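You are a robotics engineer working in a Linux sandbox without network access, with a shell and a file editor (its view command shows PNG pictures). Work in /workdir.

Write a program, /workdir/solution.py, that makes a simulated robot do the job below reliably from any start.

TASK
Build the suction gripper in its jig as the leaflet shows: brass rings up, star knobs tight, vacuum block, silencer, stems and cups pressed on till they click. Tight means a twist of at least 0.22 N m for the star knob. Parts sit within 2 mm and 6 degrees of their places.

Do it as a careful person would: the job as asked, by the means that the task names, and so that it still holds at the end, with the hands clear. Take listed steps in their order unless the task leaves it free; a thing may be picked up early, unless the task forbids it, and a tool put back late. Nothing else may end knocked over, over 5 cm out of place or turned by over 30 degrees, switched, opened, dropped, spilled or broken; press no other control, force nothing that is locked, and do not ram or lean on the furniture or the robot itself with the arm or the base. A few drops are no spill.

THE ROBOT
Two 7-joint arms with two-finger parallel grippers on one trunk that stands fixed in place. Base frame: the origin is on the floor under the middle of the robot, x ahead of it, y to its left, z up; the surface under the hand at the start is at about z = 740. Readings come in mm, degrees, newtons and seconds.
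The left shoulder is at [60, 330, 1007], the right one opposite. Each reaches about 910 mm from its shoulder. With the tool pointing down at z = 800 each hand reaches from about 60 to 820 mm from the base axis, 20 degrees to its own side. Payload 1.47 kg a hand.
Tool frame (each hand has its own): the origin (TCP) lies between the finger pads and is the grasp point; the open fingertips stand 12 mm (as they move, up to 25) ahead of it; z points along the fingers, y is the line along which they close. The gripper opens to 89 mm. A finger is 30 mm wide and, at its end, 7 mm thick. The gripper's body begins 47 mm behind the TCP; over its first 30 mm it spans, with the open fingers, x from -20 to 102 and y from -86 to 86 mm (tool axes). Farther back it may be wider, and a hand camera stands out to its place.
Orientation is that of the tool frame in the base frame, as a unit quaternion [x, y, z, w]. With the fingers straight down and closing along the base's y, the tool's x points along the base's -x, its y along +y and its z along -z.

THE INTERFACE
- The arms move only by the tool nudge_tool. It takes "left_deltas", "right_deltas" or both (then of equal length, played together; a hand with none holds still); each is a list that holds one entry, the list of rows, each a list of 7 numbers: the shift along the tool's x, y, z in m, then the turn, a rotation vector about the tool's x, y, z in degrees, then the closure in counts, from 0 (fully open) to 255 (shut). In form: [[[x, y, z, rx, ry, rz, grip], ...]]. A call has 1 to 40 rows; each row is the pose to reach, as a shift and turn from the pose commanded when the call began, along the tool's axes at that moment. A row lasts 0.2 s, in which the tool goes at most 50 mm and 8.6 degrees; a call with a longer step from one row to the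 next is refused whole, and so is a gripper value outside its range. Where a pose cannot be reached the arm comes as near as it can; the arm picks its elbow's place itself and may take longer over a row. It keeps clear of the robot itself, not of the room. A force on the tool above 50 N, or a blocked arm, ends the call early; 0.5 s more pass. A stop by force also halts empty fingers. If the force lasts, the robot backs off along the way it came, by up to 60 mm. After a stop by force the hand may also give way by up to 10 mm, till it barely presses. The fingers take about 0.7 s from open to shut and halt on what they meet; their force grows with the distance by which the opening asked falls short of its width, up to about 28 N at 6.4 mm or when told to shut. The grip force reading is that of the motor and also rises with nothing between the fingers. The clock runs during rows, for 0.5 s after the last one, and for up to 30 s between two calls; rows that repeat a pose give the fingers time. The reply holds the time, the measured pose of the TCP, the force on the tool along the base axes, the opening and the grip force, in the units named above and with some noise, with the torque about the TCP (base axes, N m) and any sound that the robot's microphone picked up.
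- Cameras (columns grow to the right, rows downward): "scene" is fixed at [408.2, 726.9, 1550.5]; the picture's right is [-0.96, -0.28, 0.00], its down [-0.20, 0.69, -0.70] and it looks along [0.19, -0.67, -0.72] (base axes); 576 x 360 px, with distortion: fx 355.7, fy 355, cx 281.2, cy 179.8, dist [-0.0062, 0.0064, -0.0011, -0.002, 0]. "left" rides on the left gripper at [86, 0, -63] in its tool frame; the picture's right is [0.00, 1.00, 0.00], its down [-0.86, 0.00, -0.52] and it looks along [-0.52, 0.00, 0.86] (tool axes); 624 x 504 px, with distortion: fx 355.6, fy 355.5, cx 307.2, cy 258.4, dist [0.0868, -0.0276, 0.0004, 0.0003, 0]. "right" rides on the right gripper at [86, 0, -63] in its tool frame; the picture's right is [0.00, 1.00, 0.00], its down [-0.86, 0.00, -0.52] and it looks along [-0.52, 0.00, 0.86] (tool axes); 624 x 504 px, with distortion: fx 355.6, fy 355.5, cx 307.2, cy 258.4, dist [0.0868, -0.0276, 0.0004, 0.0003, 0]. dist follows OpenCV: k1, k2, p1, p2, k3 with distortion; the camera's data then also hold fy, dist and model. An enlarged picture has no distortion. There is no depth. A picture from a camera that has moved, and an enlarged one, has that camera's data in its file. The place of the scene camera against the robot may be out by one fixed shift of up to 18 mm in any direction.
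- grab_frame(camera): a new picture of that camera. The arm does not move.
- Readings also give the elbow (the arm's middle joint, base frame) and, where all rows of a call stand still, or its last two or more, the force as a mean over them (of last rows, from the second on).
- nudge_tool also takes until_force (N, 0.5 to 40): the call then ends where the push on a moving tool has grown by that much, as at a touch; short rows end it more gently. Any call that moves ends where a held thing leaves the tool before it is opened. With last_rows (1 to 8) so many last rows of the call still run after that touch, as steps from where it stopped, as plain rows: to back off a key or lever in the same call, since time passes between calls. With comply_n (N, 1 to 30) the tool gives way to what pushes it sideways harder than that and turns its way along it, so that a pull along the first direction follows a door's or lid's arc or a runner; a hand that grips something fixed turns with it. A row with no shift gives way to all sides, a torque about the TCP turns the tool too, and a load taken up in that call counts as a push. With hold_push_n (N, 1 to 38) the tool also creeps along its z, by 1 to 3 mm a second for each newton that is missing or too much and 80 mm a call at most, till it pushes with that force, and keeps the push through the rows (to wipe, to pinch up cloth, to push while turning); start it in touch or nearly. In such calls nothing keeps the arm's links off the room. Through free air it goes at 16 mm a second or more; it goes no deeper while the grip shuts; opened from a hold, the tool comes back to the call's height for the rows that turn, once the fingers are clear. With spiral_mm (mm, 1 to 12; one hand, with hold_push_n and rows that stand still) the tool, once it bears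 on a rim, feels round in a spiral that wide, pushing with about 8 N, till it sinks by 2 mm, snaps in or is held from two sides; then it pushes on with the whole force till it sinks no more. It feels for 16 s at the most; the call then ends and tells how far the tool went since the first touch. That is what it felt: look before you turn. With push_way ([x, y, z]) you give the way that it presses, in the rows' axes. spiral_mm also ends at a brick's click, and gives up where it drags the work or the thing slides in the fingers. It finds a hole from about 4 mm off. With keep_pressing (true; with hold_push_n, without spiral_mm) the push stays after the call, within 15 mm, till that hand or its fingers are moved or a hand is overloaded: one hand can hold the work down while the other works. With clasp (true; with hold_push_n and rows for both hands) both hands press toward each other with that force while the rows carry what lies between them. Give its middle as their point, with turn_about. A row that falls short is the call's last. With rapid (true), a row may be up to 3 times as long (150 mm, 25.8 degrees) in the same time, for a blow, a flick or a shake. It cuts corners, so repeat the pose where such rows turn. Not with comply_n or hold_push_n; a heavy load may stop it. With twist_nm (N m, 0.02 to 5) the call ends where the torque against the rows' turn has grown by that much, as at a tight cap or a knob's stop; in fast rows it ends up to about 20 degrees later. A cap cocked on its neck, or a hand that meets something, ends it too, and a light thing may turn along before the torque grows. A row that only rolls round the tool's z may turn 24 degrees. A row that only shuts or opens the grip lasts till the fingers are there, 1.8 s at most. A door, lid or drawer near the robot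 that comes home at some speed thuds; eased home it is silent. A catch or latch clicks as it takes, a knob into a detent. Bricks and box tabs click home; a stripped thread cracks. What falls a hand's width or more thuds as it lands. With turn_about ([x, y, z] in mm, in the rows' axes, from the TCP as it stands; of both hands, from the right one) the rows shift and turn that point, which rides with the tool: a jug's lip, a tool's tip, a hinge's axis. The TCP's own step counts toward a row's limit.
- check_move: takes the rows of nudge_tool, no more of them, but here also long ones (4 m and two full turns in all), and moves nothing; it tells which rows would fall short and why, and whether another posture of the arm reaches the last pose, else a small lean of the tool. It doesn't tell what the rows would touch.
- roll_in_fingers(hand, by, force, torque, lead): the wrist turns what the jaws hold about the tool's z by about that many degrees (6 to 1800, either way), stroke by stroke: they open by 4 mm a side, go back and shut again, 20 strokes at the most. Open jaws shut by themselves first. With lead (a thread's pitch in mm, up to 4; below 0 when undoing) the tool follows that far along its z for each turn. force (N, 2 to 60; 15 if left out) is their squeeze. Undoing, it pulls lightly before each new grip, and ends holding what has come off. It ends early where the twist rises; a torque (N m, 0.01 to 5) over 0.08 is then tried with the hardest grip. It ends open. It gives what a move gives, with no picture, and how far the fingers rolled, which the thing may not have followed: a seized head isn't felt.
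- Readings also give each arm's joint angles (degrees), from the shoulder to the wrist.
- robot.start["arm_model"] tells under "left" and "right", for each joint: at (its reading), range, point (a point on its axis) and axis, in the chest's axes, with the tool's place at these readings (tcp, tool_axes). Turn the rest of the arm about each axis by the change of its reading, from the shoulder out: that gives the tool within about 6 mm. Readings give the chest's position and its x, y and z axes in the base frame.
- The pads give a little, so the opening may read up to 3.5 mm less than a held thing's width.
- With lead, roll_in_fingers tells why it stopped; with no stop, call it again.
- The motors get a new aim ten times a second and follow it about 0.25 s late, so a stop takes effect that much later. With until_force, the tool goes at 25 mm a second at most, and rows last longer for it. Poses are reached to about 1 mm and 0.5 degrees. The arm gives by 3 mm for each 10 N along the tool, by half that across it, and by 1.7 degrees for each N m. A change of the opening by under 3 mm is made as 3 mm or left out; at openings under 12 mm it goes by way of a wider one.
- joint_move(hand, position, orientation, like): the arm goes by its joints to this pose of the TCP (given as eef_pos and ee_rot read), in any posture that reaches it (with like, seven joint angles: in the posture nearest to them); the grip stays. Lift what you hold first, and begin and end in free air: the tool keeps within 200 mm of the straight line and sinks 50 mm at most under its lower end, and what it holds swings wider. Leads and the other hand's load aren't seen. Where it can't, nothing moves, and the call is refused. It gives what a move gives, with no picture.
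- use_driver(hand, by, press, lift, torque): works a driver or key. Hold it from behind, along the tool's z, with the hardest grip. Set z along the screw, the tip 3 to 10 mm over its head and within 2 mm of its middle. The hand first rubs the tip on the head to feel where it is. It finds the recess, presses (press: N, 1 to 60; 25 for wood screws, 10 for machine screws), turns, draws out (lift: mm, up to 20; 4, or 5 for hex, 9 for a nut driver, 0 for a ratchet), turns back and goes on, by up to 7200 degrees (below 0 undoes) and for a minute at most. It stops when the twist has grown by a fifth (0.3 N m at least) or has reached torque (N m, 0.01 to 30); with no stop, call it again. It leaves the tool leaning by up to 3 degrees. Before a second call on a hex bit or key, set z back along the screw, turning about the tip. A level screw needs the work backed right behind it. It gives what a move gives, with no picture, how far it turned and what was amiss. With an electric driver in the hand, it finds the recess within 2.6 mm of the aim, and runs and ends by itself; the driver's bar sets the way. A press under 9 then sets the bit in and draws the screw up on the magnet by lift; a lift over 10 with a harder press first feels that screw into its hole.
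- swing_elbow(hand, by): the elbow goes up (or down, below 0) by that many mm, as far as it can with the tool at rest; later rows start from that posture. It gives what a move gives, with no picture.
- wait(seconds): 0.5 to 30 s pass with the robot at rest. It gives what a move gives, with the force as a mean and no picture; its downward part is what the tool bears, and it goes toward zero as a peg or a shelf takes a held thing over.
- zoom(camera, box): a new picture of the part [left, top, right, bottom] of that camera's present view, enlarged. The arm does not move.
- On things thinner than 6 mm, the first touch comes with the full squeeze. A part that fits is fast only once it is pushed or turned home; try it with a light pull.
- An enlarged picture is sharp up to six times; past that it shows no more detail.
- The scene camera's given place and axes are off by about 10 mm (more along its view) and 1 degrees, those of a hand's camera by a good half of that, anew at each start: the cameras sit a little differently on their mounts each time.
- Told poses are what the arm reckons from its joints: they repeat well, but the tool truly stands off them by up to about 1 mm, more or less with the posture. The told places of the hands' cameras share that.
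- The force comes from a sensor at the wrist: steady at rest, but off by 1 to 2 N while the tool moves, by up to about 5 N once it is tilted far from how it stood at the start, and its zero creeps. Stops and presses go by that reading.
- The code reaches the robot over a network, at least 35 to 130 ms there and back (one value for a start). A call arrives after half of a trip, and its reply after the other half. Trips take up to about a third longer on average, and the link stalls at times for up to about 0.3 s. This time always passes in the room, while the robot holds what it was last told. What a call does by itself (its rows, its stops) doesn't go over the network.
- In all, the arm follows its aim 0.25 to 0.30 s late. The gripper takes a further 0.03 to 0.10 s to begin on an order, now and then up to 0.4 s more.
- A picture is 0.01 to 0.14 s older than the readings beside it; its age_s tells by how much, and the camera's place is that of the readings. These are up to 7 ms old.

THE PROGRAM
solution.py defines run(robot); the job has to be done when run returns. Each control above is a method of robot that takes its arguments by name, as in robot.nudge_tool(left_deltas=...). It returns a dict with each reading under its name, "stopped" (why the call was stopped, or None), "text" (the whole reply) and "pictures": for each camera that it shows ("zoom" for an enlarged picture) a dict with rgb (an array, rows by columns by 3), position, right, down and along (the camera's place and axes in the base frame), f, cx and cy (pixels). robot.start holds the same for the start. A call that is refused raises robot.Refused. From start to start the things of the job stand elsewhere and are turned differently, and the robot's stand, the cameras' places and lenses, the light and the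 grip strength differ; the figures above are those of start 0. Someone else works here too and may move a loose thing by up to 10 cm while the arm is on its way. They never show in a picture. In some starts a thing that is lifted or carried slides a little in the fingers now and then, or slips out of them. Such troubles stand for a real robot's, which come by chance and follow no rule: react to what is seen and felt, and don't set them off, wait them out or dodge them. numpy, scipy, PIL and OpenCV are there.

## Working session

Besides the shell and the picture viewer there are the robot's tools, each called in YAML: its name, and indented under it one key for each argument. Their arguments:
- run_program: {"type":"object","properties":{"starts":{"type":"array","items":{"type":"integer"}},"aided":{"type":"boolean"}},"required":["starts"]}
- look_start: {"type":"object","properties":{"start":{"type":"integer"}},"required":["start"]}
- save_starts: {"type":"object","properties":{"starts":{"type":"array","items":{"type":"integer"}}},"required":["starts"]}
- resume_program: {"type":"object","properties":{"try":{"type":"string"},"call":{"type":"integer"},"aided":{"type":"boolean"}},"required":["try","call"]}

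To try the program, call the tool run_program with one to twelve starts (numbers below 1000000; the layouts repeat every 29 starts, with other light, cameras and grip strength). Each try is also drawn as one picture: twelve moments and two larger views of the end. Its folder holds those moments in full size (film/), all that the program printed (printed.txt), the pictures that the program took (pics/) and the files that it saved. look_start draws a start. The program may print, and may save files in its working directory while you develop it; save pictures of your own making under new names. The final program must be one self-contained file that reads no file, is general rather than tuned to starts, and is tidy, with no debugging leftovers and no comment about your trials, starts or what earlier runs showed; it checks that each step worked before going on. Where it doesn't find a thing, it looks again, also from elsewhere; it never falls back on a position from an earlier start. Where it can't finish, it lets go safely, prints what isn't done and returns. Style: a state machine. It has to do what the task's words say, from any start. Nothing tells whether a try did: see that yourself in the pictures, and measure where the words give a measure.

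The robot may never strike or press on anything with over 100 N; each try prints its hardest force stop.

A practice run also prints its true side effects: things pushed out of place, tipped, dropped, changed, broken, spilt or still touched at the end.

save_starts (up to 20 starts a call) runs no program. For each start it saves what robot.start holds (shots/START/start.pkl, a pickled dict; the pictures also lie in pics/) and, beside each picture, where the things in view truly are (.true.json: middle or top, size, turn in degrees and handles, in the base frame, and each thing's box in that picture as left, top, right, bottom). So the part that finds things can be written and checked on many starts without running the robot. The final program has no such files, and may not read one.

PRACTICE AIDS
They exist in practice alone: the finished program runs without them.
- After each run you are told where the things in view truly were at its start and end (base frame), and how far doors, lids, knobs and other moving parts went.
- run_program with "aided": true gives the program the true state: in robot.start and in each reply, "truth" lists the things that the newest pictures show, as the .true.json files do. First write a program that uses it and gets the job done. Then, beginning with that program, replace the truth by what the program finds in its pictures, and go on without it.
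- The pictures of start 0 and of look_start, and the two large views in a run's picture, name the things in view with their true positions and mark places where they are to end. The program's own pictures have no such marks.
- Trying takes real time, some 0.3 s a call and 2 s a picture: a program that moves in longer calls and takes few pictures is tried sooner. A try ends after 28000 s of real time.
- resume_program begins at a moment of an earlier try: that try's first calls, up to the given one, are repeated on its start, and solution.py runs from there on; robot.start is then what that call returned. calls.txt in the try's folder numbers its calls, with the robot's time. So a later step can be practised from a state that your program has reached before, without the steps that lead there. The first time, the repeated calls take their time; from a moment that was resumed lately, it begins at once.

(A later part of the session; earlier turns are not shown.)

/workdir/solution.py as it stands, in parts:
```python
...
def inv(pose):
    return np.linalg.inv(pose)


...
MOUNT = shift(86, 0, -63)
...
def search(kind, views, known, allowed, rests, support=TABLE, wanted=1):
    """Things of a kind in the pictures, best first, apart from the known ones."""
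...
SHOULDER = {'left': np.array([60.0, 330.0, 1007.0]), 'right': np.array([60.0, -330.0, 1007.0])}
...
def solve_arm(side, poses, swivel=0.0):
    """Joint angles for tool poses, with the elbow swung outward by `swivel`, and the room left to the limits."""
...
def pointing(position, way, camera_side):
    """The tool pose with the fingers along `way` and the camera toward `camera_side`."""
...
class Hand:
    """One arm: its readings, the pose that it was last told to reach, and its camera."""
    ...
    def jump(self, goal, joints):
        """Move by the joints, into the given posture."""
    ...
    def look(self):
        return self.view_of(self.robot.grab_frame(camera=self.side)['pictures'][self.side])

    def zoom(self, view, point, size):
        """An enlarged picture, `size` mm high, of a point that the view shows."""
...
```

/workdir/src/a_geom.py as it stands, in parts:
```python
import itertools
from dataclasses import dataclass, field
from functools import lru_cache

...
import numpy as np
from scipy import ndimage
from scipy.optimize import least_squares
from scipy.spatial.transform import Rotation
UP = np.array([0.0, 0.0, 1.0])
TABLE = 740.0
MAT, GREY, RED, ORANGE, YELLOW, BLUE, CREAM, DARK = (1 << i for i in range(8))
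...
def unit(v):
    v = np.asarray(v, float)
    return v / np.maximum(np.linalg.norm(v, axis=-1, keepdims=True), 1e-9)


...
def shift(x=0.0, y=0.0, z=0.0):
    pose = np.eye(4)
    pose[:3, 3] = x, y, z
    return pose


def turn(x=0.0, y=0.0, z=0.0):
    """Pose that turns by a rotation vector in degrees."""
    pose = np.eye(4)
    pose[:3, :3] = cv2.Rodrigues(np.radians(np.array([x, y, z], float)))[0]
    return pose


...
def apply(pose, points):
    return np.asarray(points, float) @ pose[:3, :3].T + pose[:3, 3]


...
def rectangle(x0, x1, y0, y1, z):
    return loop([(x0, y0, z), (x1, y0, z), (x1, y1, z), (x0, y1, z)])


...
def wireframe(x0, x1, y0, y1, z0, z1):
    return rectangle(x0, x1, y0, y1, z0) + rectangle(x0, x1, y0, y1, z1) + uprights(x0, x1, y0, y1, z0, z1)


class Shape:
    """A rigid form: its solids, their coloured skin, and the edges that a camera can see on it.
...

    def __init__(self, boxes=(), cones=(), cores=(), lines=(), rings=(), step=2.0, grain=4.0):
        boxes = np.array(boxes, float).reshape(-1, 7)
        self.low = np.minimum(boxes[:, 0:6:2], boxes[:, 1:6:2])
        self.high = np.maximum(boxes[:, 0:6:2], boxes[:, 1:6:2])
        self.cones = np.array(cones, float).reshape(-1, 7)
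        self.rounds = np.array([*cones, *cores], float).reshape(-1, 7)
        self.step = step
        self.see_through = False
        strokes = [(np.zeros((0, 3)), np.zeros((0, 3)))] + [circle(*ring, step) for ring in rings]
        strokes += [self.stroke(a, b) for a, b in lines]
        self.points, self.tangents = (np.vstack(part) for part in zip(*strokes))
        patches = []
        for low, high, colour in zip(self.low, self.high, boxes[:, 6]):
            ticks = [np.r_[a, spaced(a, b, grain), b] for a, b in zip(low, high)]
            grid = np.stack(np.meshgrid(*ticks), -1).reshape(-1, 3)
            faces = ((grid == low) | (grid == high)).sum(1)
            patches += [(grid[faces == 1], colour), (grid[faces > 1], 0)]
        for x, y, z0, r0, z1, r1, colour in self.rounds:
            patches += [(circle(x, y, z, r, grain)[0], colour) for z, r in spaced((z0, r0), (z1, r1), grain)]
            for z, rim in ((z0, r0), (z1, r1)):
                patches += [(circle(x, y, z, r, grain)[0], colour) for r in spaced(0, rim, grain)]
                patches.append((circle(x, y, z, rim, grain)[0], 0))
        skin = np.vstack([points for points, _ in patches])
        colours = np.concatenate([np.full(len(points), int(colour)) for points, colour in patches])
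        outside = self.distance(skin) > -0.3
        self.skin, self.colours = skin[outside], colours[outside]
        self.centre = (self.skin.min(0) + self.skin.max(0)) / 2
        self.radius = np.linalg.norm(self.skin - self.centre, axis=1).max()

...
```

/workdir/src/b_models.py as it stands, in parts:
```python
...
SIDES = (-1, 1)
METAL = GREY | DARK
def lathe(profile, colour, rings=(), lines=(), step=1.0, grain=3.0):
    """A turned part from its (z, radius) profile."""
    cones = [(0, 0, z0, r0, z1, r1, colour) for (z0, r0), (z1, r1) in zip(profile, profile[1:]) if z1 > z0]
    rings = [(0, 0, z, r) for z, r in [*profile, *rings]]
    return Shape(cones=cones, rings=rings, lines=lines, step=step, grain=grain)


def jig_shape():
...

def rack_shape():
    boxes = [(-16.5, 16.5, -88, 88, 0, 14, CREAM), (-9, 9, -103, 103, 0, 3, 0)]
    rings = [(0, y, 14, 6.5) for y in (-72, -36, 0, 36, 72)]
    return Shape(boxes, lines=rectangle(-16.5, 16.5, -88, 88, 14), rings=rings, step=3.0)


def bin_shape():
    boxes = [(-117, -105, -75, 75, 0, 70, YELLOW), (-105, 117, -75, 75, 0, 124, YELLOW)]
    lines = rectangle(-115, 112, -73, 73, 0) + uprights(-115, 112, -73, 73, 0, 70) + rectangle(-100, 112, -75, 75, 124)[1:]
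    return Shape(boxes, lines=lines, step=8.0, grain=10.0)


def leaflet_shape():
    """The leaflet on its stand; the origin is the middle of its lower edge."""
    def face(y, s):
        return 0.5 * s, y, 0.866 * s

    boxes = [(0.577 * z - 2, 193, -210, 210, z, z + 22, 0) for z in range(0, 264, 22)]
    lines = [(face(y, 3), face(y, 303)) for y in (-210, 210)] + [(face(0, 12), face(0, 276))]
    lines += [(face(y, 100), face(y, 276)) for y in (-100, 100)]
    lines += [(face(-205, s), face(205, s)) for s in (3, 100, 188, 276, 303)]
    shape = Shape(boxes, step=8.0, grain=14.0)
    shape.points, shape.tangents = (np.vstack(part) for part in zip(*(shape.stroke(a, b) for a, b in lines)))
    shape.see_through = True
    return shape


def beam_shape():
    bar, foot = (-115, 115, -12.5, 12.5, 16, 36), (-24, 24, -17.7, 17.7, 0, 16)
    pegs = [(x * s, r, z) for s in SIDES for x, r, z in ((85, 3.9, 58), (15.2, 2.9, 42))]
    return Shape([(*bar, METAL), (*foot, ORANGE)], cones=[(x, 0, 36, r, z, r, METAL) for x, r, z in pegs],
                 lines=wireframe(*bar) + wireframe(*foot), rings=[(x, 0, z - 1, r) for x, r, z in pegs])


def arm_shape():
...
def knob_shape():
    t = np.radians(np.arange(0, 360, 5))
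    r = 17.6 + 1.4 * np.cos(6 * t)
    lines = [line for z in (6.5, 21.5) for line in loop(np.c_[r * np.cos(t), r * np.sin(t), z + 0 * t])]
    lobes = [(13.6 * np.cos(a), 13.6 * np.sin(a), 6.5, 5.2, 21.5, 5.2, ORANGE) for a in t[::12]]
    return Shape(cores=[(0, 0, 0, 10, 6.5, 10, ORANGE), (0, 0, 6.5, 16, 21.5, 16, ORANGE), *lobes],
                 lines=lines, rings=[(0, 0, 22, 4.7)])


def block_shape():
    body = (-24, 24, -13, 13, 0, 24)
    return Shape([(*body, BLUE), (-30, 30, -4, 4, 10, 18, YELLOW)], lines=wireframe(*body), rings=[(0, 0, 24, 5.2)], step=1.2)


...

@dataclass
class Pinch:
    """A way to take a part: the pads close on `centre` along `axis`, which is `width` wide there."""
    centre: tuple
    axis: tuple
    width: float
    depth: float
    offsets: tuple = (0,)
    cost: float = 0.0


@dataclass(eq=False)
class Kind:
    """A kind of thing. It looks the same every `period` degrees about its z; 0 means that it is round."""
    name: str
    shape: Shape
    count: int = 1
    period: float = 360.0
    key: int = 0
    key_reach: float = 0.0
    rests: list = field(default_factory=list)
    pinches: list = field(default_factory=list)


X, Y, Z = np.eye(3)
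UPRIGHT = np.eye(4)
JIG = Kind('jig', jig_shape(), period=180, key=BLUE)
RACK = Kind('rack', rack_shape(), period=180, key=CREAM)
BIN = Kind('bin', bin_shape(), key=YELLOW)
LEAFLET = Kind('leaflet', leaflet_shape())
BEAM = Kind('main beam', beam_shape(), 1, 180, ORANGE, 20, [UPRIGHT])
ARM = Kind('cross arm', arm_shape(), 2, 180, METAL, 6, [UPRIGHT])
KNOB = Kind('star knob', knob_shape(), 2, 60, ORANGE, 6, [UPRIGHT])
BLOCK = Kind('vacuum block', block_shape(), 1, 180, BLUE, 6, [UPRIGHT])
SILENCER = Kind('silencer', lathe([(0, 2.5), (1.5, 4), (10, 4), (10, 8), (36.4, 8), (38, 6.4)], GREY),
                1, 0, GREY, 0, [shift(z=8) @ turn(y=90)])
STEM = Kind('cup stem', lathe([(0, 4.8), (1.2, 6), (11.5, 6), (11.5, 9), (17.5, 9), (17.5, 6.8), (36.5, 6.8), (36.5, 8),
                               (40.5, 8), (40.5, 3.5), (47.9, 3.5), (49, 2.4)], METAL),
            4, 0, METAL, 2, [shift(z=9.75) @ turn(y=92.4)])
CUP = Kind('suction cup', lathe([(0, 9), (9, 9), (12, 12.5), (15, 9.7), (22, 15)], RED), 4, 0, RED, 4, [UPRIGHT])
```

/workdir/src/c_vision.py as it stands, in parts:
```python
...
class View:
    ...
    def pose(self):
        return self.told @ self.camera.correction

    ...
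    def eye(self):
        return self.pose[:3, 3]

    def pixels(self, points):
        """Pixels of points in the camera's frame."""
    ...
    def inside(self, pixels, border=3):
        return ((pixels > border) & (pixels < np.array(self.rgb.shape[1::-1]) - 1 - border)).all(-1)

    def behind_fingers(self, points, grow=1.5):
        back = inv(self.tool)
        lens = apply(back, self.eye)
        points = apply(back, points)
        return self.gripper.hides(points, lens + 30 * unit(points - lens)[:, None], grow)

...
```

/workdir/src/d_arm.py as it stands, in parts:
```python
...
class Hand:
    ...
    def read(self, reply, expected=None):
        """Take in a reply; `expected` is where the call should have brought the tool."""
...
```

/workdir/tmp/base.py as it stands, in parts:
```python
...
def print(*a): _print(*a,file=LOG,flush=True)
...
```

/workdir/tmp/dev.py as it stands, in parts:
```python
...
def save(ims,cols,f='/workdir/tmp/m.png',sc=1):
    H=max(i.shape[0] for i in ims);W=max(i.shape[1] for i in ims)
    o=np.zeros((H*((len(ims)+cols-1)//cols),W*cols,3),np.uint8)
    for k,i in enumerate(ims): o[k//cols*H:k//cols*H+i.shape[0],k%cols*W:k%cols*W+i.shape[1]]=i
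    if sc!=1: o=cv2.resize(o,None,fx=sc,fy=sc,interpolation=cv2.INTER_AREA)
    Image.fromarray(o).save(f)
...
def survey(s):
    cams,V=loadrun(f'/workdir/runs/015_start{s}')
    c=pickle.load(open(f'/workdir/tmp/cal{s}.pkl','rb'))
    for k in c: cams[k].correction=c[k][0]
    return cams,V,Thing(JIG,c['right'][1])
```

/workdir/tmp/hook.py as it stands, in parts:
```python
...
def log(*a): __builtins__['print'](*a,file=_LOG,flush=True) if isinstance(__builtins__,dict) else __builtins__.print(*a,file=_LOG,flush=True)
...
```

View /workdir/tmp/m.png

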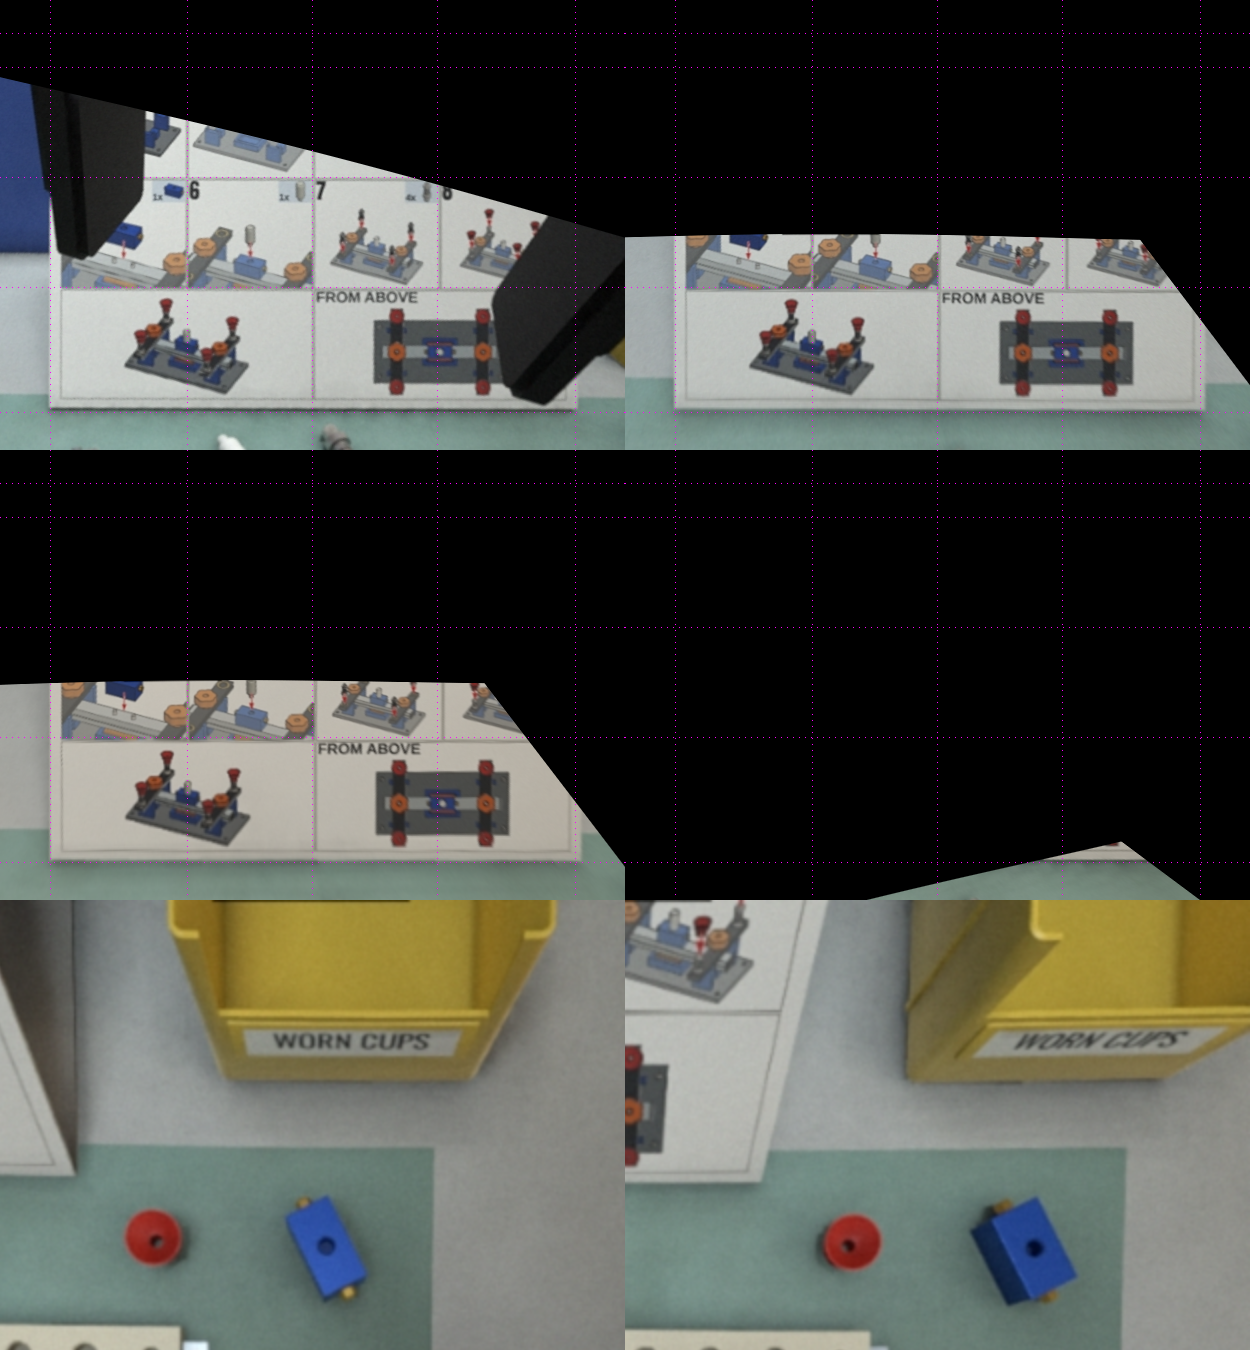

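```bash
cd /workdir; cat > tmp/t9.py <<'EOF'
exec(open('/workdir/tmp/dev.py').read())
cams,V,jig=survey(6); J=jig.pose[:3,3]
def tri(obs,z=None):
    f=lambda p:np.r_[np.concatenate([V[i].pixels(apply(inv(V[i].pose),p))-u for i,u in obs]),0 if z is None else 100*(p[2]-z)]
    r=least_squares(f,J+[200,-400,30]); return (r.x-J).round(1),np.abs(r.fun).max().round(1)
print('bottom left',tri([(8,(262,90)),(7,(454,91))]),'bottom right',tri([(8,(386,90))],740))
print('lip left',tri([(8,(260,56)),(7,(500,56))]))
print('top left',tri([(8,(235,17.5)),(7,(515,19))]))
def rect(v,a,b,res):
    A,B=np.meshgrid(np.arange(b[1],b[0],-res),np.arange(a[1],a[0],-res))
    L=apply(inv(v.pose),np.stack([B+J[0],A+J[1],0*A+740],-1)); px=v.pixels(L)
    return cv2.remap(v.rgb,px.astype(np.float32),None,cv2.INTER_LINEAR),v.inside(px)&~v.behind_fingers(np.stack([B+J[0],A+J[1],0*A+740],-1).reshape(-1,3),4).reshape(A.shape),np.hypot(B+J[0]-v.eye[0],A+J[1]-v.eye[1])
ims=[]
for s in (6,8):
    cams,V,jig=survey(s); J=jig.pose[:3,3]
    R=[rect(V[i],(-300,350),(-800,800),2.0) for i in (6,7,8,13,14,15)]
    k=np.argmin([np.where(m,d,1e9) for _,m,d in R],0); im=np.choose(k[...,None],[r[0] for r in R])
    im=cv2.resize(im,None,fx=2,fy=2)
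    for x in range(-300,350,100): im[350-x-1,::5]=(255,0,255)
    for y in range(-700,800,100): im[::5,800-y]=(255,0,255)
    ims.append(im)
save(ims,1,sc=0.9)
EOF
python3 tmp/t9.py
```

```text
bottom left (array([ 205.7, -381.6,    2.9]), np.float64(0.0)) bottom right (array([ 207.3, -521.6,    0. ]), np.float64(0.0))
lip left (array([ 199.6, -389.8,   80.5]), np.float64(0.2))
top left (array([ 202.6, -376.5,  125.3]), np.float64(0.3))
```

View /workdir/tmp/m.png

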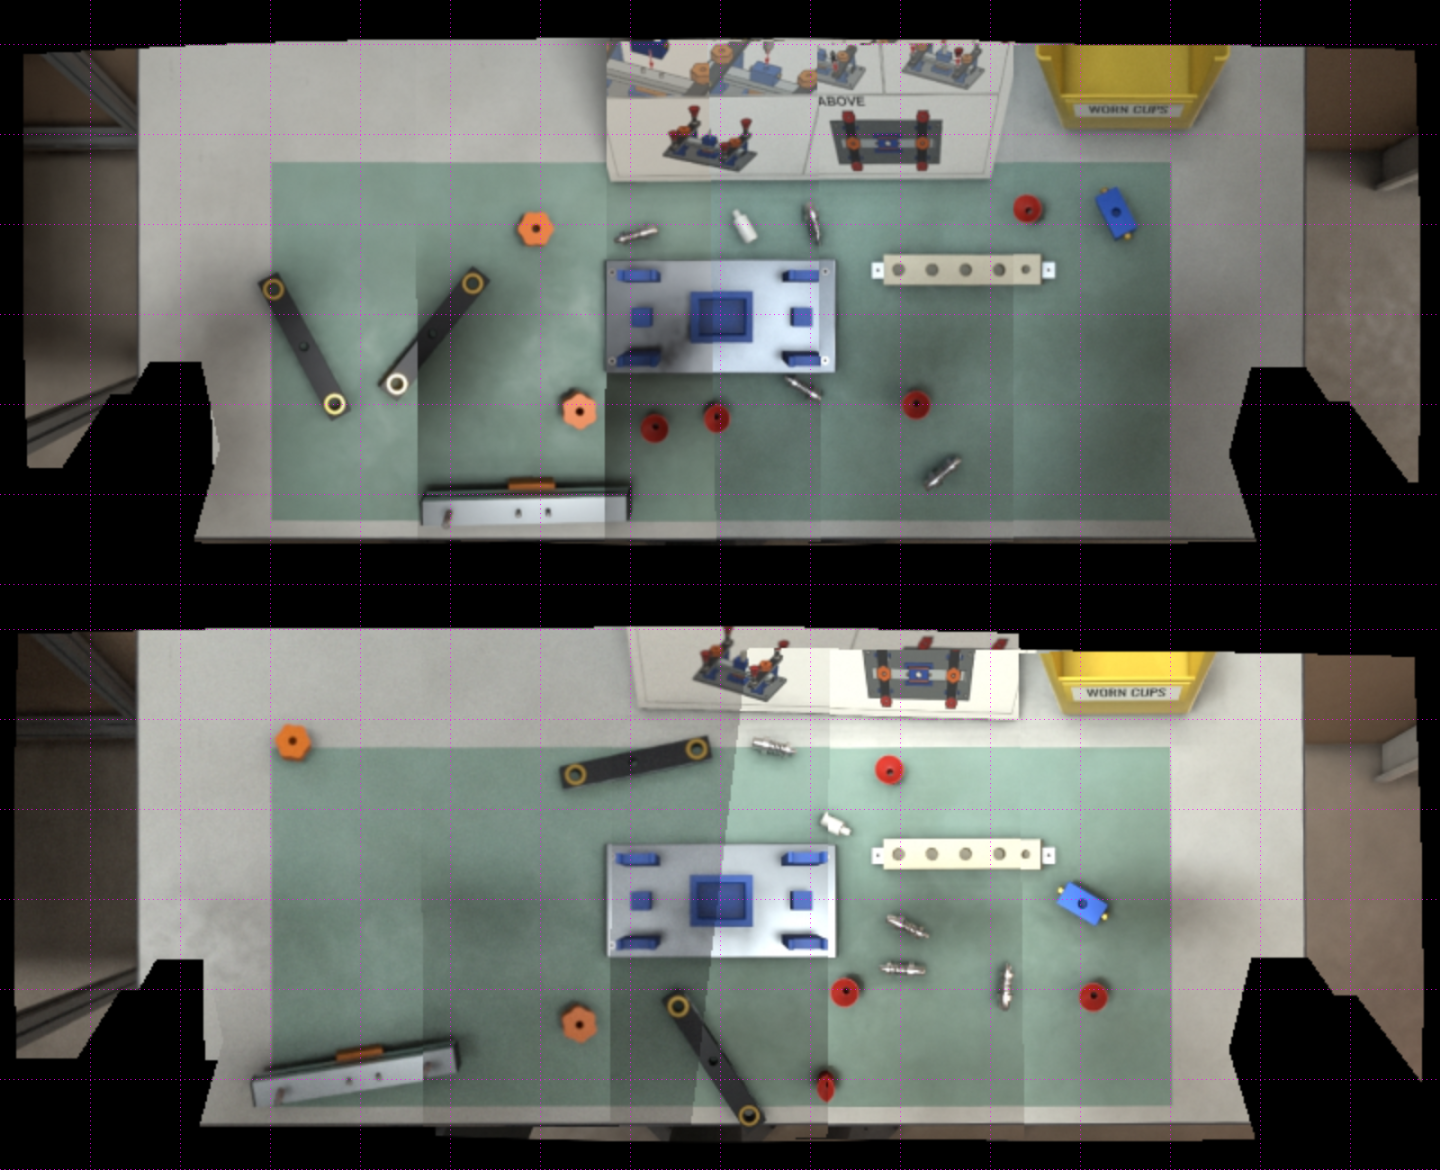

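```bash
cd /workdir; python3 - <<'EOF'
s=open('src/a_geom.py').read()
s=s.replace("def __init__(self, boxes=(), cones=(), cores=(), lines=(), rings=(), step=2.0, grain=4.0):",
            "def __init__(self, boxes=(), cones=(), cores=(), lines=(), rings=(), step=2.0, grain=4.0, see_through=False):")
s=s.replace("""        self.step = step
        self.see_through = False
""","""        self.step, self.see_through = step, see_through
""")
s=s.replace("""        self.centre = (self.skin.min(0) + self.skin.max(0)) / 2
""","""        self.bounds = self.skin.min(0), self.skin.max(0)
        self.centre = sum(self.bounds) / 2
""")
s=s.replace("from dataclasses import dataclass, field\n","from dataclasses import dataclass, replace\nfrom enum import Enum, auto\n")
s=s.replace("from scipy import ndimage\n","")
open('src/a_geom.py','w').write(s)

s=open('src/b_models.py').read()
a=s.index('def rack_shape'); b=s.index('def beam_shape')
s=s[:a]+'''def rack_shape():
    boxes = [(-16.5, 16.5, -88, 88, 0, 14, CREAM), (-9, 9, -103, 103, 0, 3, 0)]
    rings = [(0, y, 14, 6.5) for y in (-36, 0, 36, 72)] + [(0, -68, 14, 5)]
    return Shape(boxes, lines=rectangle(-16.5, 16.5, -88, 88, 14), rings=rings, step=3.0)


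def bin_shape():
    lines = [((-114, -70, 0), (-114, 70, 0)), ((-120, -61, 80), (-120, 61, 80))]
    for s in SIDES:
        lines += [((-114, 70 * s, 0), (-118, 75 * s, 125)), ((-118, 75 * s, 125), (-60, 75 * s, 125))]
    return Shape([(-120, 117, -75, 75, 0, 125, YELLOW)], lines=lines, step=5.0, grain=10.0, see_through=True)


def leaflet_shape():
    """The leaflet on its stand; the origin is the middle of its lower edge."""
    def face(y, s):
        return 0.5 * s, y, 0.866 * s

    heights = (0, 6, 14, 24, 40, 60, 85, 115, 150, 190, 230, 265)
    boxes = [(0.577 * z0 - 1, 193, -211, 211, z0, z1, 0) for z0, z1 in zip(heights, heights[1:])]
    lines = [(face(y, 3), face(y, 188)) for y in (-210, -201, 0, 201, 210)]
    lines += [(face(y, 99), face(y, 188)) for y in (-100, 100)]
    lines += [(face(-201, s), face(201, s)) for s in (2, 11, 98, 187)]
    return Shape(boxes, lines=lines, step=8.0, grain=12.0, see_through=True)


'''+s[b:]
s=s.replace("""lines=lines, rings=[(0, 0, 22, 4.7)])""","""lines=lines, rings=[(0, 0, 22, 4.7), (0, 0, 0, 4.7), (0, 0, 0, 10)])""")
s=s.replace("""    return Shape([(*body, BLUE), (-30, 30, -4, 4, 10, 18, YELLOW)], lines=wireframe(*body), rings=[(0, 0, 24, 5.2)], step=1.2)""",
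"""    rings = [(0, 0, 24, 5.2), (-15.2, 0, 0, 4), (15.2, 0, 0, 4)]
    return Shape([(*body, BLUE), (-30, 30, -4, 4, 10, 18, YELLOW)], lines=wireframe(*body), rings=rings, step=1.2)""")
a=s.index('@dataclass\nclass Pinch')
s=s[:a]+'''@dataclass
class Pinch:
    """A way to take a part: the pads close on `centre` along `axis` (None: any diameter), `width` apart.

    The fingers go down to `depth` below the centre; the face that they press on reaches `face` above it.
    """
    centre: tuple
    axis: tuple
    width: float
    depth: float
    face: float = 0.0
    cost: float = 0.0


@dataclass(eq=False)
class Kind:
    """A kind of thing, which looks the same every `period` degrees about its z (0: it is round).

    Its middle lies within `key_reach` of something of the colour `key`. `rests` are the ways it can lie,
    the handiest first. It enters its seat by `entry`, and stands `proud` of it until it is fastened.
    """
    name: str
    shape: Shape
    period: float = 360.0
    key: int = 0
    key_reach: float = 0.0
    rests: tuple = ()
    pinches: tuple = ()
    entry: float = 0.0
    proud: float = 0.0
    grip_opening: float = 0.0
    press_opening: float = 0.0


X, Y, Z = np.eye(3)
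UPRIGHT = np.eye(4)


def lying(height, angle, spin=0.0):
    return shift(z=height) @ turn(y=angle) @ turn(z=spin)


JIG = Kind('jig', jig_shape(), 180, BLUE)
RACK = Kind('rack', rack_shape())
BIN = Kind('bin', bin_shape())
LEAFLET = Kind('leaflet', leaflet_shape())
BEAM = Kind('main beam', beam_shape(), 180, ORANGE, 20, (UPRIGHT,),
            tuple(Pinch((x, 0, 26), Y, 25, 9, 10, abs(x) / 25) for x in (0, -25, 25, -50, 50)), entry=12)
ARM = Kind('cross arm', arm_shape(), 180, METAL, 6, (UPRIGHT,),
           tuple(Pinch((x, 0, 6), Y, 25, 4, 6, abs(x) / 30) for x in (0, -18, 18, -40, 40, -66, 66)), entry=22)
KNOB = Kind('star knob', knob_shape(), 60, ORANGE, 6, (UPRIGHT, lying(17, 90, 30), lying(21.5, 180)),
            (*(Pinch((0, 0, 14), apply(turn(z=a), Y), 34.4, 6, 6) for a in (0, 60, 120)),
             *(Pinch((0, 0, 14), apply(turn(z=a), X), 37.6, 6, 6, 1.0) for a in (0, 60, 120))), entry=10, proud=7)
BLOCK = Kind('vacuum block', block_shape(), 180, BLUE, 6, (UPRIGHT, lying(13, 90, 90), lying(24, 180)),
             (*(Pinch((x, 0, 12), Y, 26, 8, 10, abs(x) / 20) for x in (0, -12, 12)), Pinch((0, 0, 14), X, 60, 10, 0, 1.5)),
             entry=6, proud=1, press_opening=14)
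SILENCER = Kind('silencer', lathe([(0, 2.5), (1.5, 4), (10, 4), (10, 8), (36.4, 8), (38, 6.4)], GREY),
                0, GREY, 0, (lying(8, 90), lying(38, 180)),
                (Pinch((0, 0, 27), None, 16, 6.5, 2), Pinch((0, 0, 33), None, 16, 6.5, 2, 0.3),
                 Pinch((0, 0, 17), None, 16, 6.5, 2, 0.3), Pinch((0, 0, 19), Z, 38, 6.5, 0, 1.0)), entry=10, proud=1.5)
STEM = Kind('cup stem', lathe([(0, 4.8), (1.2, 6), (11.5, 6), (11.5, 9), (17.5, 9), (17.5, 6.8), (36.5, 6.8), (36.5, 8),
                               (40.5, 8), (40.5, 3.5), (47.9, 3.5), (49, 2.4)], METAL),
            0, METAL, 2, (lying(9.6, 92.4), UPRIGHT),
            (Pinch((0, 0, 15), None, 18, 7.5), Pinch((0, 0, 38.5), None, 16, 6.5, 0, 2.0),
             Pinch((0, 0, 24.5), Z, 49, 7, 0, 1.0)), entry=11.5, proud=1.5)
CUP = Kind('suction cup', lathe([(0, 9), (9, 9), (12, 12.5), (15, 9.7), (22, 15)], RED), 0, RED, 4,
           (UPRIGHT, lying(8.8, 75), lying(22, 180)), (Pinch((0, 0, 20), None, 30, 10),),
           entry=8.5, proud=1.5, grip_opening=19, press_opening=18)
'''
open('src/b_models.py','w').write(s)
EOF
cat > tmp/e6.py <<'EOF'
def go(h,T):
    q,room=solve_arm(h.side,T); ok=h.jump(T,q[0])
    if not ok or room[0]<3: log('FAILED',room,T[:3,3])
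def overhead(x,y):
    cam=shift(x,y,TABLE+410); cam[:3,:3]=np.array([[0,-1,0],[-1,0,0],[0,0,-1.]]).T
    return cam@inv(MOUNT)
def run(robot):
    H={s:Hand(robot,s) for s in ('left','right')}
    anyw=lambda P:(P[:,0]>200)&(P[:,0]<1000)&(abs(P[:,1])<700)
    jig=max((t for h in H.values() for t in search(JIG,[h.first_view],[],anyw,[UPRIGHT])),key=lambda t:t.quality)
    J=jig.pose[:3,3]
    go(H['left'],overhead(380,450))
    for side,ys in (('right',(0,-215,-430)),('left',(20,230,440))):
        h=H[side]; out=unit((J-SHOULDER[side])*[1,1,0]); way=unit(0.27*out-UP)
        T=pointing(J-245*way,way,out)
        for roll in (-135,-45,45,135):
            go(h,T@turn(z=roll)); h.look()
        for y in ys:
            go(h,overhead(J[0]+10,J[1]+y)); v=h.look()
            for dx in (-120,140): h.zoom(v,np.array([J[0]+dx,J[1]+y,TABLE]),290)
        if side=='right': go(h,overhead(380,-450))
EOF
cat src/[a-d]_*.py tmp/hook.py tmp/e6.py > solution.py; python3 -c "import solution" && rm -f log.txt; df -h /workdir | tail -1; du -sh runs
```

```text
/dev/vda        252G  2.0G   80G   3% /
514M	runs
```

run_program:
  starts: [2,6,9,10,11,12,19]

```text
start 2: the program ran to its end; ended at 56 s after 42 calls; force stops 0; side effects: none; picture: runs/016_start2/film.png
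truly, at the start (base frame, mm): main beam middle [287.0, 124.0, 769.0], turned -102.0 degrees; cross arm middle [583.0, 82.0, 746.0], turned 175.0 degrees; cross arm middle [441.0, 339.0, 746.0], turned 5.0 degrees; cup stem middle [420.0, -364.0, 749.0], turned -159.0 degrees; suction cup middle [597.0, -176.0, 751.0], turned -100.0 degrees; cup stem middle [352.0, -256.0, 749.0], turned 147.0 degrees; suction cup middle [345.0, -348.0, 751.0], turned -62.0 degrees; star knob middle [577.0, 435.0, 751.0], turned 1.0 degrees; cup stem middle [273.0, -248.0, 749.0], turned -117.0 degrees; suction cup middle [593.0, -364.0, 751.0], turned 151.0 degrees; cup stem middle [493.0, -201.0, 749.0], turned 143.0 degrees; suction cup middle [307.0, -141.0, 751.0], turned 146.0 degrees; star knob middle [372.0, 361.0, 751.0], turned -175.0 degrees; vacuum block middle [325.0, -66.0, 752.0], turned 20.0 degrees; silencer middle [414.0, -430.0, 748.0], turned -117.0 degrees
truly, at the end (base frame, mm): main beam middle [287.0, 124.0, 769.0], turned -102.0 degrees; cross arm middle [583.0, 82.0, 746.0], turned 175.0 degrees; cross arm middle [441.0, 339.0, 746.0], turned 5.0 degrees; cup stem middle [420.0, -364.0, 749.0], turned -159.0 degrees; suction cup middle [597.0, -176.0, 751.0], turned -100.0 degrees; cup stem middle [352.0, -256.0, 749.0], turned 147.0 degrees; suction cup middle [345.0, -348.0, 751.0], turned -62.0 degrees; star knob middle [577.0, 435.0, 751.0], turned 1.0 degrees; cup stem middle [273.0, -248.0, 749.0], turned -117.0 degrees; suction cup middle [593.0, -364.0, 751.0], turned 151.0 degrees; cup stem middle [493.0, -201.0, 749.0], turned 143.0 degrees; suction cup middle [307.0, -141.0, 751.0], turned 146.0 degrees; star knob middle [372.0, 361.0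, 751.0], turned -175.0 degrees; vacuum block middle [325.0, -66.0, 752.0], turned 20.0 degrees; silencer middle [414.0, -430.0, 748.0], turned -117.0 degrees

start 6: the program ran to its end; ended at 56 s after 42 calls; force stops 0; side effects: none; picture: runs/016_start6/film.png
truly, at the start (base frame, mm): main beam middle [373.0, 161.0, 769.0], turned 91.0 degrees; cross arm middle [537.0, 413.0, 746.0], turned -62.0 degrees; cross arm middle [551.0, 269.0, 746.0], turned -129.0 degrees; cup stem middle [492.0, -141.0, 749.0], turned 137.0 degrees; suction cup middle [452.0, 22.0, 751.0], turned -174.0 degrees; cup stem middle [659.0, 44.0, 749.0], turned 104.0 degrees; suction cup middle [477.0, -267.0, 751.0], turned 45.0 degrees; star knob middle [470.0, 111.0, 751.0], turned 152.0 degrees; cup stem middle [669.0, -152.0, 749.0], turned -162.0 degrees; suction cup middle [463.0, -45.0, 751.0], turned 14.0 degrees; cup stem middle [399.0, -296.0, 749.0], turned -129.0 degrees; suction cup middle [683.0, -395.0, 751.0], turned -73.0 degrees; star knob middle [663.0, 157.0, 751.0], turned 121.0 degrees; vacuum block middle [679.0, -488.0, 752.0], turned 27.0 degrees; silencer middle [668.0, -74.0, 748.0], turned 30.0 degrees; gripper leaflet middle [816.0, -137.0, 873.0], turned -90.0 degrees
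truly, at the end (base frame, mm): main beam middle [373.0, 161.0, 769.0], turned 91.0 degrees; cross arm middle [537.0, 413.0, 746.0], turned -62.0 degrees; cross arm middle [551.0, 269.0, 746.0], turned -129.0 degrees; cup stem middle [492.0, -141.0, 749.0], turned 137.0 degrees; suction cup middle [452.0, 22.0, 751.0], turned -174.0 degrees; cup stem middle [659.0, 44.0, 749.0], turned 104.0 degrees; suction cup middle [477.0, -267.0, 751.0], turned 45.0 degrees; star knob middle [470.0, 111.0, 751.0], turned 152.0 degrees; cup stem middle [669.0, -152.0, 749.0], turned -162.0 degrees; cup stem middle [399.0, -296.0, 749.0], turned -129.0 degrees; star knob middle [663.0, 157.0, 751.0], turned 121.0 degrees; vacuum block middle [679.0, -488.0, 752.0], turned 27.0 degrees

start 9: the program ran to its end; ended at 57 s after 42 calls; force stops 0; side effects: none; picture: runs/016_start9/film.png
truly, at the start (base frame, mm): main beam middle [367.0, 202.0, 769.0], turned -79.0 degrees; cross arm middle [662.0, 49.0, 746.0], turned 163.0 degrees; cross arm middle [473.0, 331.0, 746.0], turned -176.0 degrees; cup stem middle [329.0, -311.0, 749.0], turned 58.0 degrees; suction cup middle [336.0, -102.0, 751.0], turned -78.0 degrees; cup stem middle [592.0, 56.0, 749.0], turned -172.0 degrees; suction cup middle [410.0, -133.0, 751.0], turned 5.0 degrees; star knob middle [683.0, 331.0, 751.0], turned 17.0 degrees; cup stem middle [369.0, -380.0, 749.0], turned -141.0 degrees; suction cup middle [409.0, -65.0, 751.0], turned 55.0 degrees; cup stem middle [530.0, -394.0, 749.0], turned -89.0 degrees; suction cup middle [711.0, -322.0, 751.0], turned -106.0 degrees; star knob middle [598.0, 286.0, 751.0], turned -23.0 degrees; vacuum block middle [392.0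, -213.0, 752.0], turned 87.0 degrees; silencer middle [539.0, -243.0, 748.0], turned 140.0 degrees
truly, at the end (base frame, mm): main beam middle [367.0, 202.0, 769.0], turned -79.0 degrees; cross arm middle [662.0, 49.0, 746.0], turned 163.0 degrees; cross arm middle [473.0, 331.0, 746.0], turned -176.0 degrees; cup stem middle [329.0, -311.0, 749.0], turned 58.0 degrees; suction cup middle [336.0, -102.0, 751.0], turned -78.0 degrees; cup stem middle [592.0, 56.0, 749.0], turned -172.0 degrees; suction cup middle [410.0, -133.0, 751.0], turned 5.0 degrees; star knob middle [683.0, 331.0, 751.0], turned 17.0 degrees; cup stem middle [369.0, -380.0, 749.0], turned -141.0 degrees; suction cup middle [409.0, -65.0, 751.0], turned 55.0 degrees; cup stem middle [530.0, -394.0, 749.0], turned -89.0 degrees; star knob middle [598.0, 286.0, 751.0], turned -23.0 degrees; vacuum block middle [392.0, -213.0, 752.0], turned 87.0 degrees; silencer middle [539.0, -243.0, 748.0], turned 140.0 degrees

start 10: the program ran to its end; ended at 55 s after 42 calls; force stops 0; side effects: none; picture: runs/016_start10/film.png
truly, at the start (base frame, mm): main beam middle [373.0, 218.0, 769.0], turned 75.0 degrees; cross arm middle [689.0, 58.0, 746.0], turned 163.0 degrees; cross arm middle [627.0, 227.0, 746.0], turned -86.0 degrees; cup stem middle [401.0, -113.0, 749.0], turned -152.0 degrees; suction cup middle [511.0, 121.0, 751.0], turned 162.0 degrees; cup stem middle [529.0, -483.0, 749.0], turned 73.0 degrees; suction cup middle [633.0, -222.0, 751.0], turned -130.0 degrees; star knob middle [662.0, 308.0, 751.0], turned 166.0 degrees; cup stem middle [418.0, -255.0, 749.0], turned 87.0 degrees; suction cup middle [517.0, -240.0, 751.0], turned -66.0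 degrees; cup stem middle [418.0, -177.0, 749.0], turned -167.0 degrees; suction cup middle [490.0, -338.0, 751.0], turned -96.0 degrees; star knob middle [553.0, 370.0, 751.0], turned 104.0 degrees; vacuum block middle [368.0, -25.0, 752.0], turned -173.0 degrees; silencer middle [664.0, -409.0, 748.0], turned 15.0 degrees
truly, at the end (base frame, mm): main beam middle [373.0, 218.0, 769.0], turned 75.0 degrees; cross arm middle [689.0, 58.0, 746.0], turned 163.0 degrees; cross arm middle [627.0, 227.0, 746.0], turned -86.0 degrees; cup stem middle [401.0, -113.0, 749.0], turned -152.0 degrees; suction cup middle [511.0, 121.0, 751.0], turned 162.0 degrees; cup stem middle [529.0, -483.0, 749.0], turned 73.0 degrees; suction cup middle [633.0, -222.0, 751.0], turned -130.0 degrees; star knob middle [662.0, 308.0, 751.0], turned 166.0 degrees; cup stem middle [418.0, -255.0, 749.0], turned 87.0 degrees; suction cup middle [517.0, -240.0, 751.0], turned -66.0 degrees; cup stem middle [418.0, -177.0, 749.0], turned -167.0 degrees; suction cup middle [490.0, -338.0, 751.0], turned -96.0 degrees; star knob middle [553.0, 370.0, 751.0], turned 104.0 degrees; silencer middle [664.0, -409.0, 748.0], turned 15.0 degrees

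start 11: the program ran to its end; ended at 58 s after 42 calls; force stops 0; side effects: none; picture: runs/016_start11/film.png
truly, at the start (base frame, mm): main beam middle [474.0, 215.0, 769.0], turned 14.0 degrees; cross arm middle [649.0, 233.0, 746.0], turned 175.0 degrees; cross arm middle [494.0, 465.0, 746.0], turned 88.0 degrees; cup stem middle [429.0, -386.0, 749.0], turned -153.0 degrees; suction cup middle [523.0, -432.0, 751.0], turned 80.0 degrees; cup stem middle [638.0, -61.0, 749.0], turned -100.0 degrees; suction cup middle [532.0, -494.0, 751.0], turned -14.0 degrees; star knob middle [559.0, 342.0, 751.0], turned -75.0 degrees; cup stem middle [507.0, -203.0, 749.0], turned -134.0 degrees; suction cup middle [420.0, -245.0, 751.0], turned -135.0 degrees; cup stem middle [443.0, -98.0, 749.0], turned 157.0 degrees; suction cup middle [487.0, -321.0, 751.0], turned 135.0 degrees; star knob middle [290.0, 70.0, 751.0], turned 51.0 degrees; vacuum block middle [388.0, 23.0, 752.0], turned 171.0 degrees; silencer middle [663.0, -390.0, 748.0], turned 42.0 degrees; gripper leaflet middle [808.0, 19.0, 873.0], turned -84.0 degrees
truly, at the end (base frame, mm): main beam middle [474.0, 215.0, 769.0], turned 14.0 degrees; cross arm middle [649.0, 233.0, 746.0], turned 175.0 degrees; cross arm middle [494.0, 465.0, 746.0], turned 88.0 degrees; cup stem middle [429.0, -386.0, 749.0], turned -153.0 degrees; suction cup middle [523.0, -432.0, 751.0], turned 80.0 degrees; cup stem middle [638.0, -61.0, 749.0], turned -100.0 degrees; suction cup middle [532.0, -494.0, 751.0], turned -14.0 degrees; star knob middle [559.0, 342.0, 751.0], turned -75.0 degrees; cup stem middle [507.0, -203.0, 749.0], turned -134.0 degrees; suction cup middle [420.0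, -245.0, 751.0], turned -135.0 degrees; cup stem middle [443.0, -98.0, 749.0], turned 157.0 degrees; suction cup middle [487.0, -321.0, 751.0], turned 135.0 degrees; star knob middle [290.0, 70.0, 751.0], turned 51.0 degrees; vacuum block middle [388.0, 23.0, 752.0], turned 171.0 degrees; silencer middle [663.0, -390.0, 748.0], turned 42.0 degrees

start 12: the program ran to its end; ended at 54 s after 42 calls; force stops 0; side effects: none; picture: runs/016_start12/film.png
truly, at the start (base frame, mm): main beam middle [517.0, 360.0, 769.0], turned -173.0 degrees; cross arm middle [513.0, 280.0, 746.0], turned 99.0 degrees; cross arm middle [807.0, 352.0, 746.0], turned 159.0 degrees; cup stem middle [545.0, -78.0, 749.0], turned 142.0 degrees; suction cup middle [486.0, -13.0, 751.0], turned 42.0 degrees; cup stem middle [539.0, -213.0, 749.0], turned 133.0 degrees; suction cup middle [503.0, 59.0, 751.0], turned 72.0 degrees; star knob middle [692.0, 379.0, 751.0], turned -111.0 degrees; cup stem middle [612.0, -276.0, 749.0], turned -107.0 degrees; suction cup middle [614.0, -105.0, 751.0], turned 49.0 degrees; cup stem middle [516.0, -351.0, 749.0], turned -124.0 degrees; suction cup middle [406.0, 84.0, 751.0], turned -128.0 degrees; star knob middle [530.0, 439.0, 751.0], turned -101.0 degrees; vacuum block middle [485.0, 135.0, 752.0], turned 136.0 degrees; silencer middle [420.0, -111.0, 748.0], turned 65.0 degrees
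truly, at the end (base frame, mm): main beam middle [517.0, 360.0, 769.0], turned -173.0 degrees; cross arm middle [513.0, 280.0, 746.0], turned 99.0 degrees; cross arm middle [807.0, 352.0, 746.0], turned 159.0 degrees; cup stem middle [545.0, -78.0, 749.0], turned 142.0 degrees; cup stem middle [539.0, -213.0, 749.0], turned 133.0 degrees; star knob middle [692.0, 379.0, 751.0], turned -111.0 degrees; cup stem middle [612.0, -276.0, 749.0], turned -107.0 degrees; suction cup middle [614.0, -105.0, 751.0], turned 49.0 degrees; cup stem middle [516.0, -351.0, 749.0], turned -124.0 degrees; star knob middle [530.0, 439.0, 751.0], turned -101.0 degrees; silencer middle [420.0, -111.0, 748.0], turned 65.0 degrees

start 19: the program ran to its end; ended at 55 s after 42 calls; force stops 0; side effects: none; picture: runs/016_start19/film.png
truly, at the start (base frame, mm): main beam middle [443.0, 153.0, 769.0], turned -94.0 degrees; cross arm middle [646.0, 122.0, 746.0], turned 95.0 degrees; cross arm middle [614.0, 219.0, 746.0], turned -64.0 degrees; cup stem middle [747.0, -379.0, 749.0], turned 46.0 degrees; suction cup middle [437.0, -262.0, 751.0], turned 100.0 degrees; cup stem middle [491.0, -148.0, 751.0], turned -177.0 degrees; suction cup middle [419.0, -15.0, 751.0], turned 170.0 degrees; star knob middle [373.0, 281.0, 751.0], turned -132.0 degrees; cup stem middle [502.0, -285.0, 749.0], turned 166.0 degrees; suction cup middle [708.0, -27.0, 751.0], turned -57.0 degrees; cup stem middle [417.0, -157.0, 749.0], turned -126.0 degrees; suction cup middle [657.0, -219.0, 751.0], turned -8.0 degrees; star knob middle [633.0, 373.0, 751.0], turned 162.0 degrees; vacuum block middle [543.0, -456.0, 752.0], turned -38.0 degrees; silencer middle [455.0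, -338.0, 748.0], turned 115.0 degrees
truly, at the end (base frame, mm): main beam middle [443.0, 153.0, 769.0], turned -94.0 degrees; cross arm middle [646.0, 122.0, 746.0], turned 95.0 degrees; cross arm middle [614.0, 219.0, 746.0], turned -64.0 degrees; cup stem middle [747.0, -379.0, 749.0], turned 46.0 degrees; suction cup middle [437.0, -262.0, 751.0], turned 100.0 degrees; cup stem middle [491.0, -148.0, 751.0], turned -177.0 degrees; star knob middle [373.0, 281.0, 751.0], turned -132.0 degrees; cup stem middle [502.0, -285.0, 749.0], turned 166.0 degrees; suction cup middle [708.0, -27.0, 751.0], turned -57.0 degrees; cup stem middle [417.0, -157.0, 749.0], turned -126.0 degrees; suction cup middle [657.0, -219.0, 751.0], turned -8.0 degrees; star knob middle [633.0, 373.0, 751.0], turned 162.0 degrees; vacuum block middle [543.0, -456.0, 752.0], turned -38.0 degrees; silencer middle [455.0, -338.0, 748.0], turned 115.0 degrees
```

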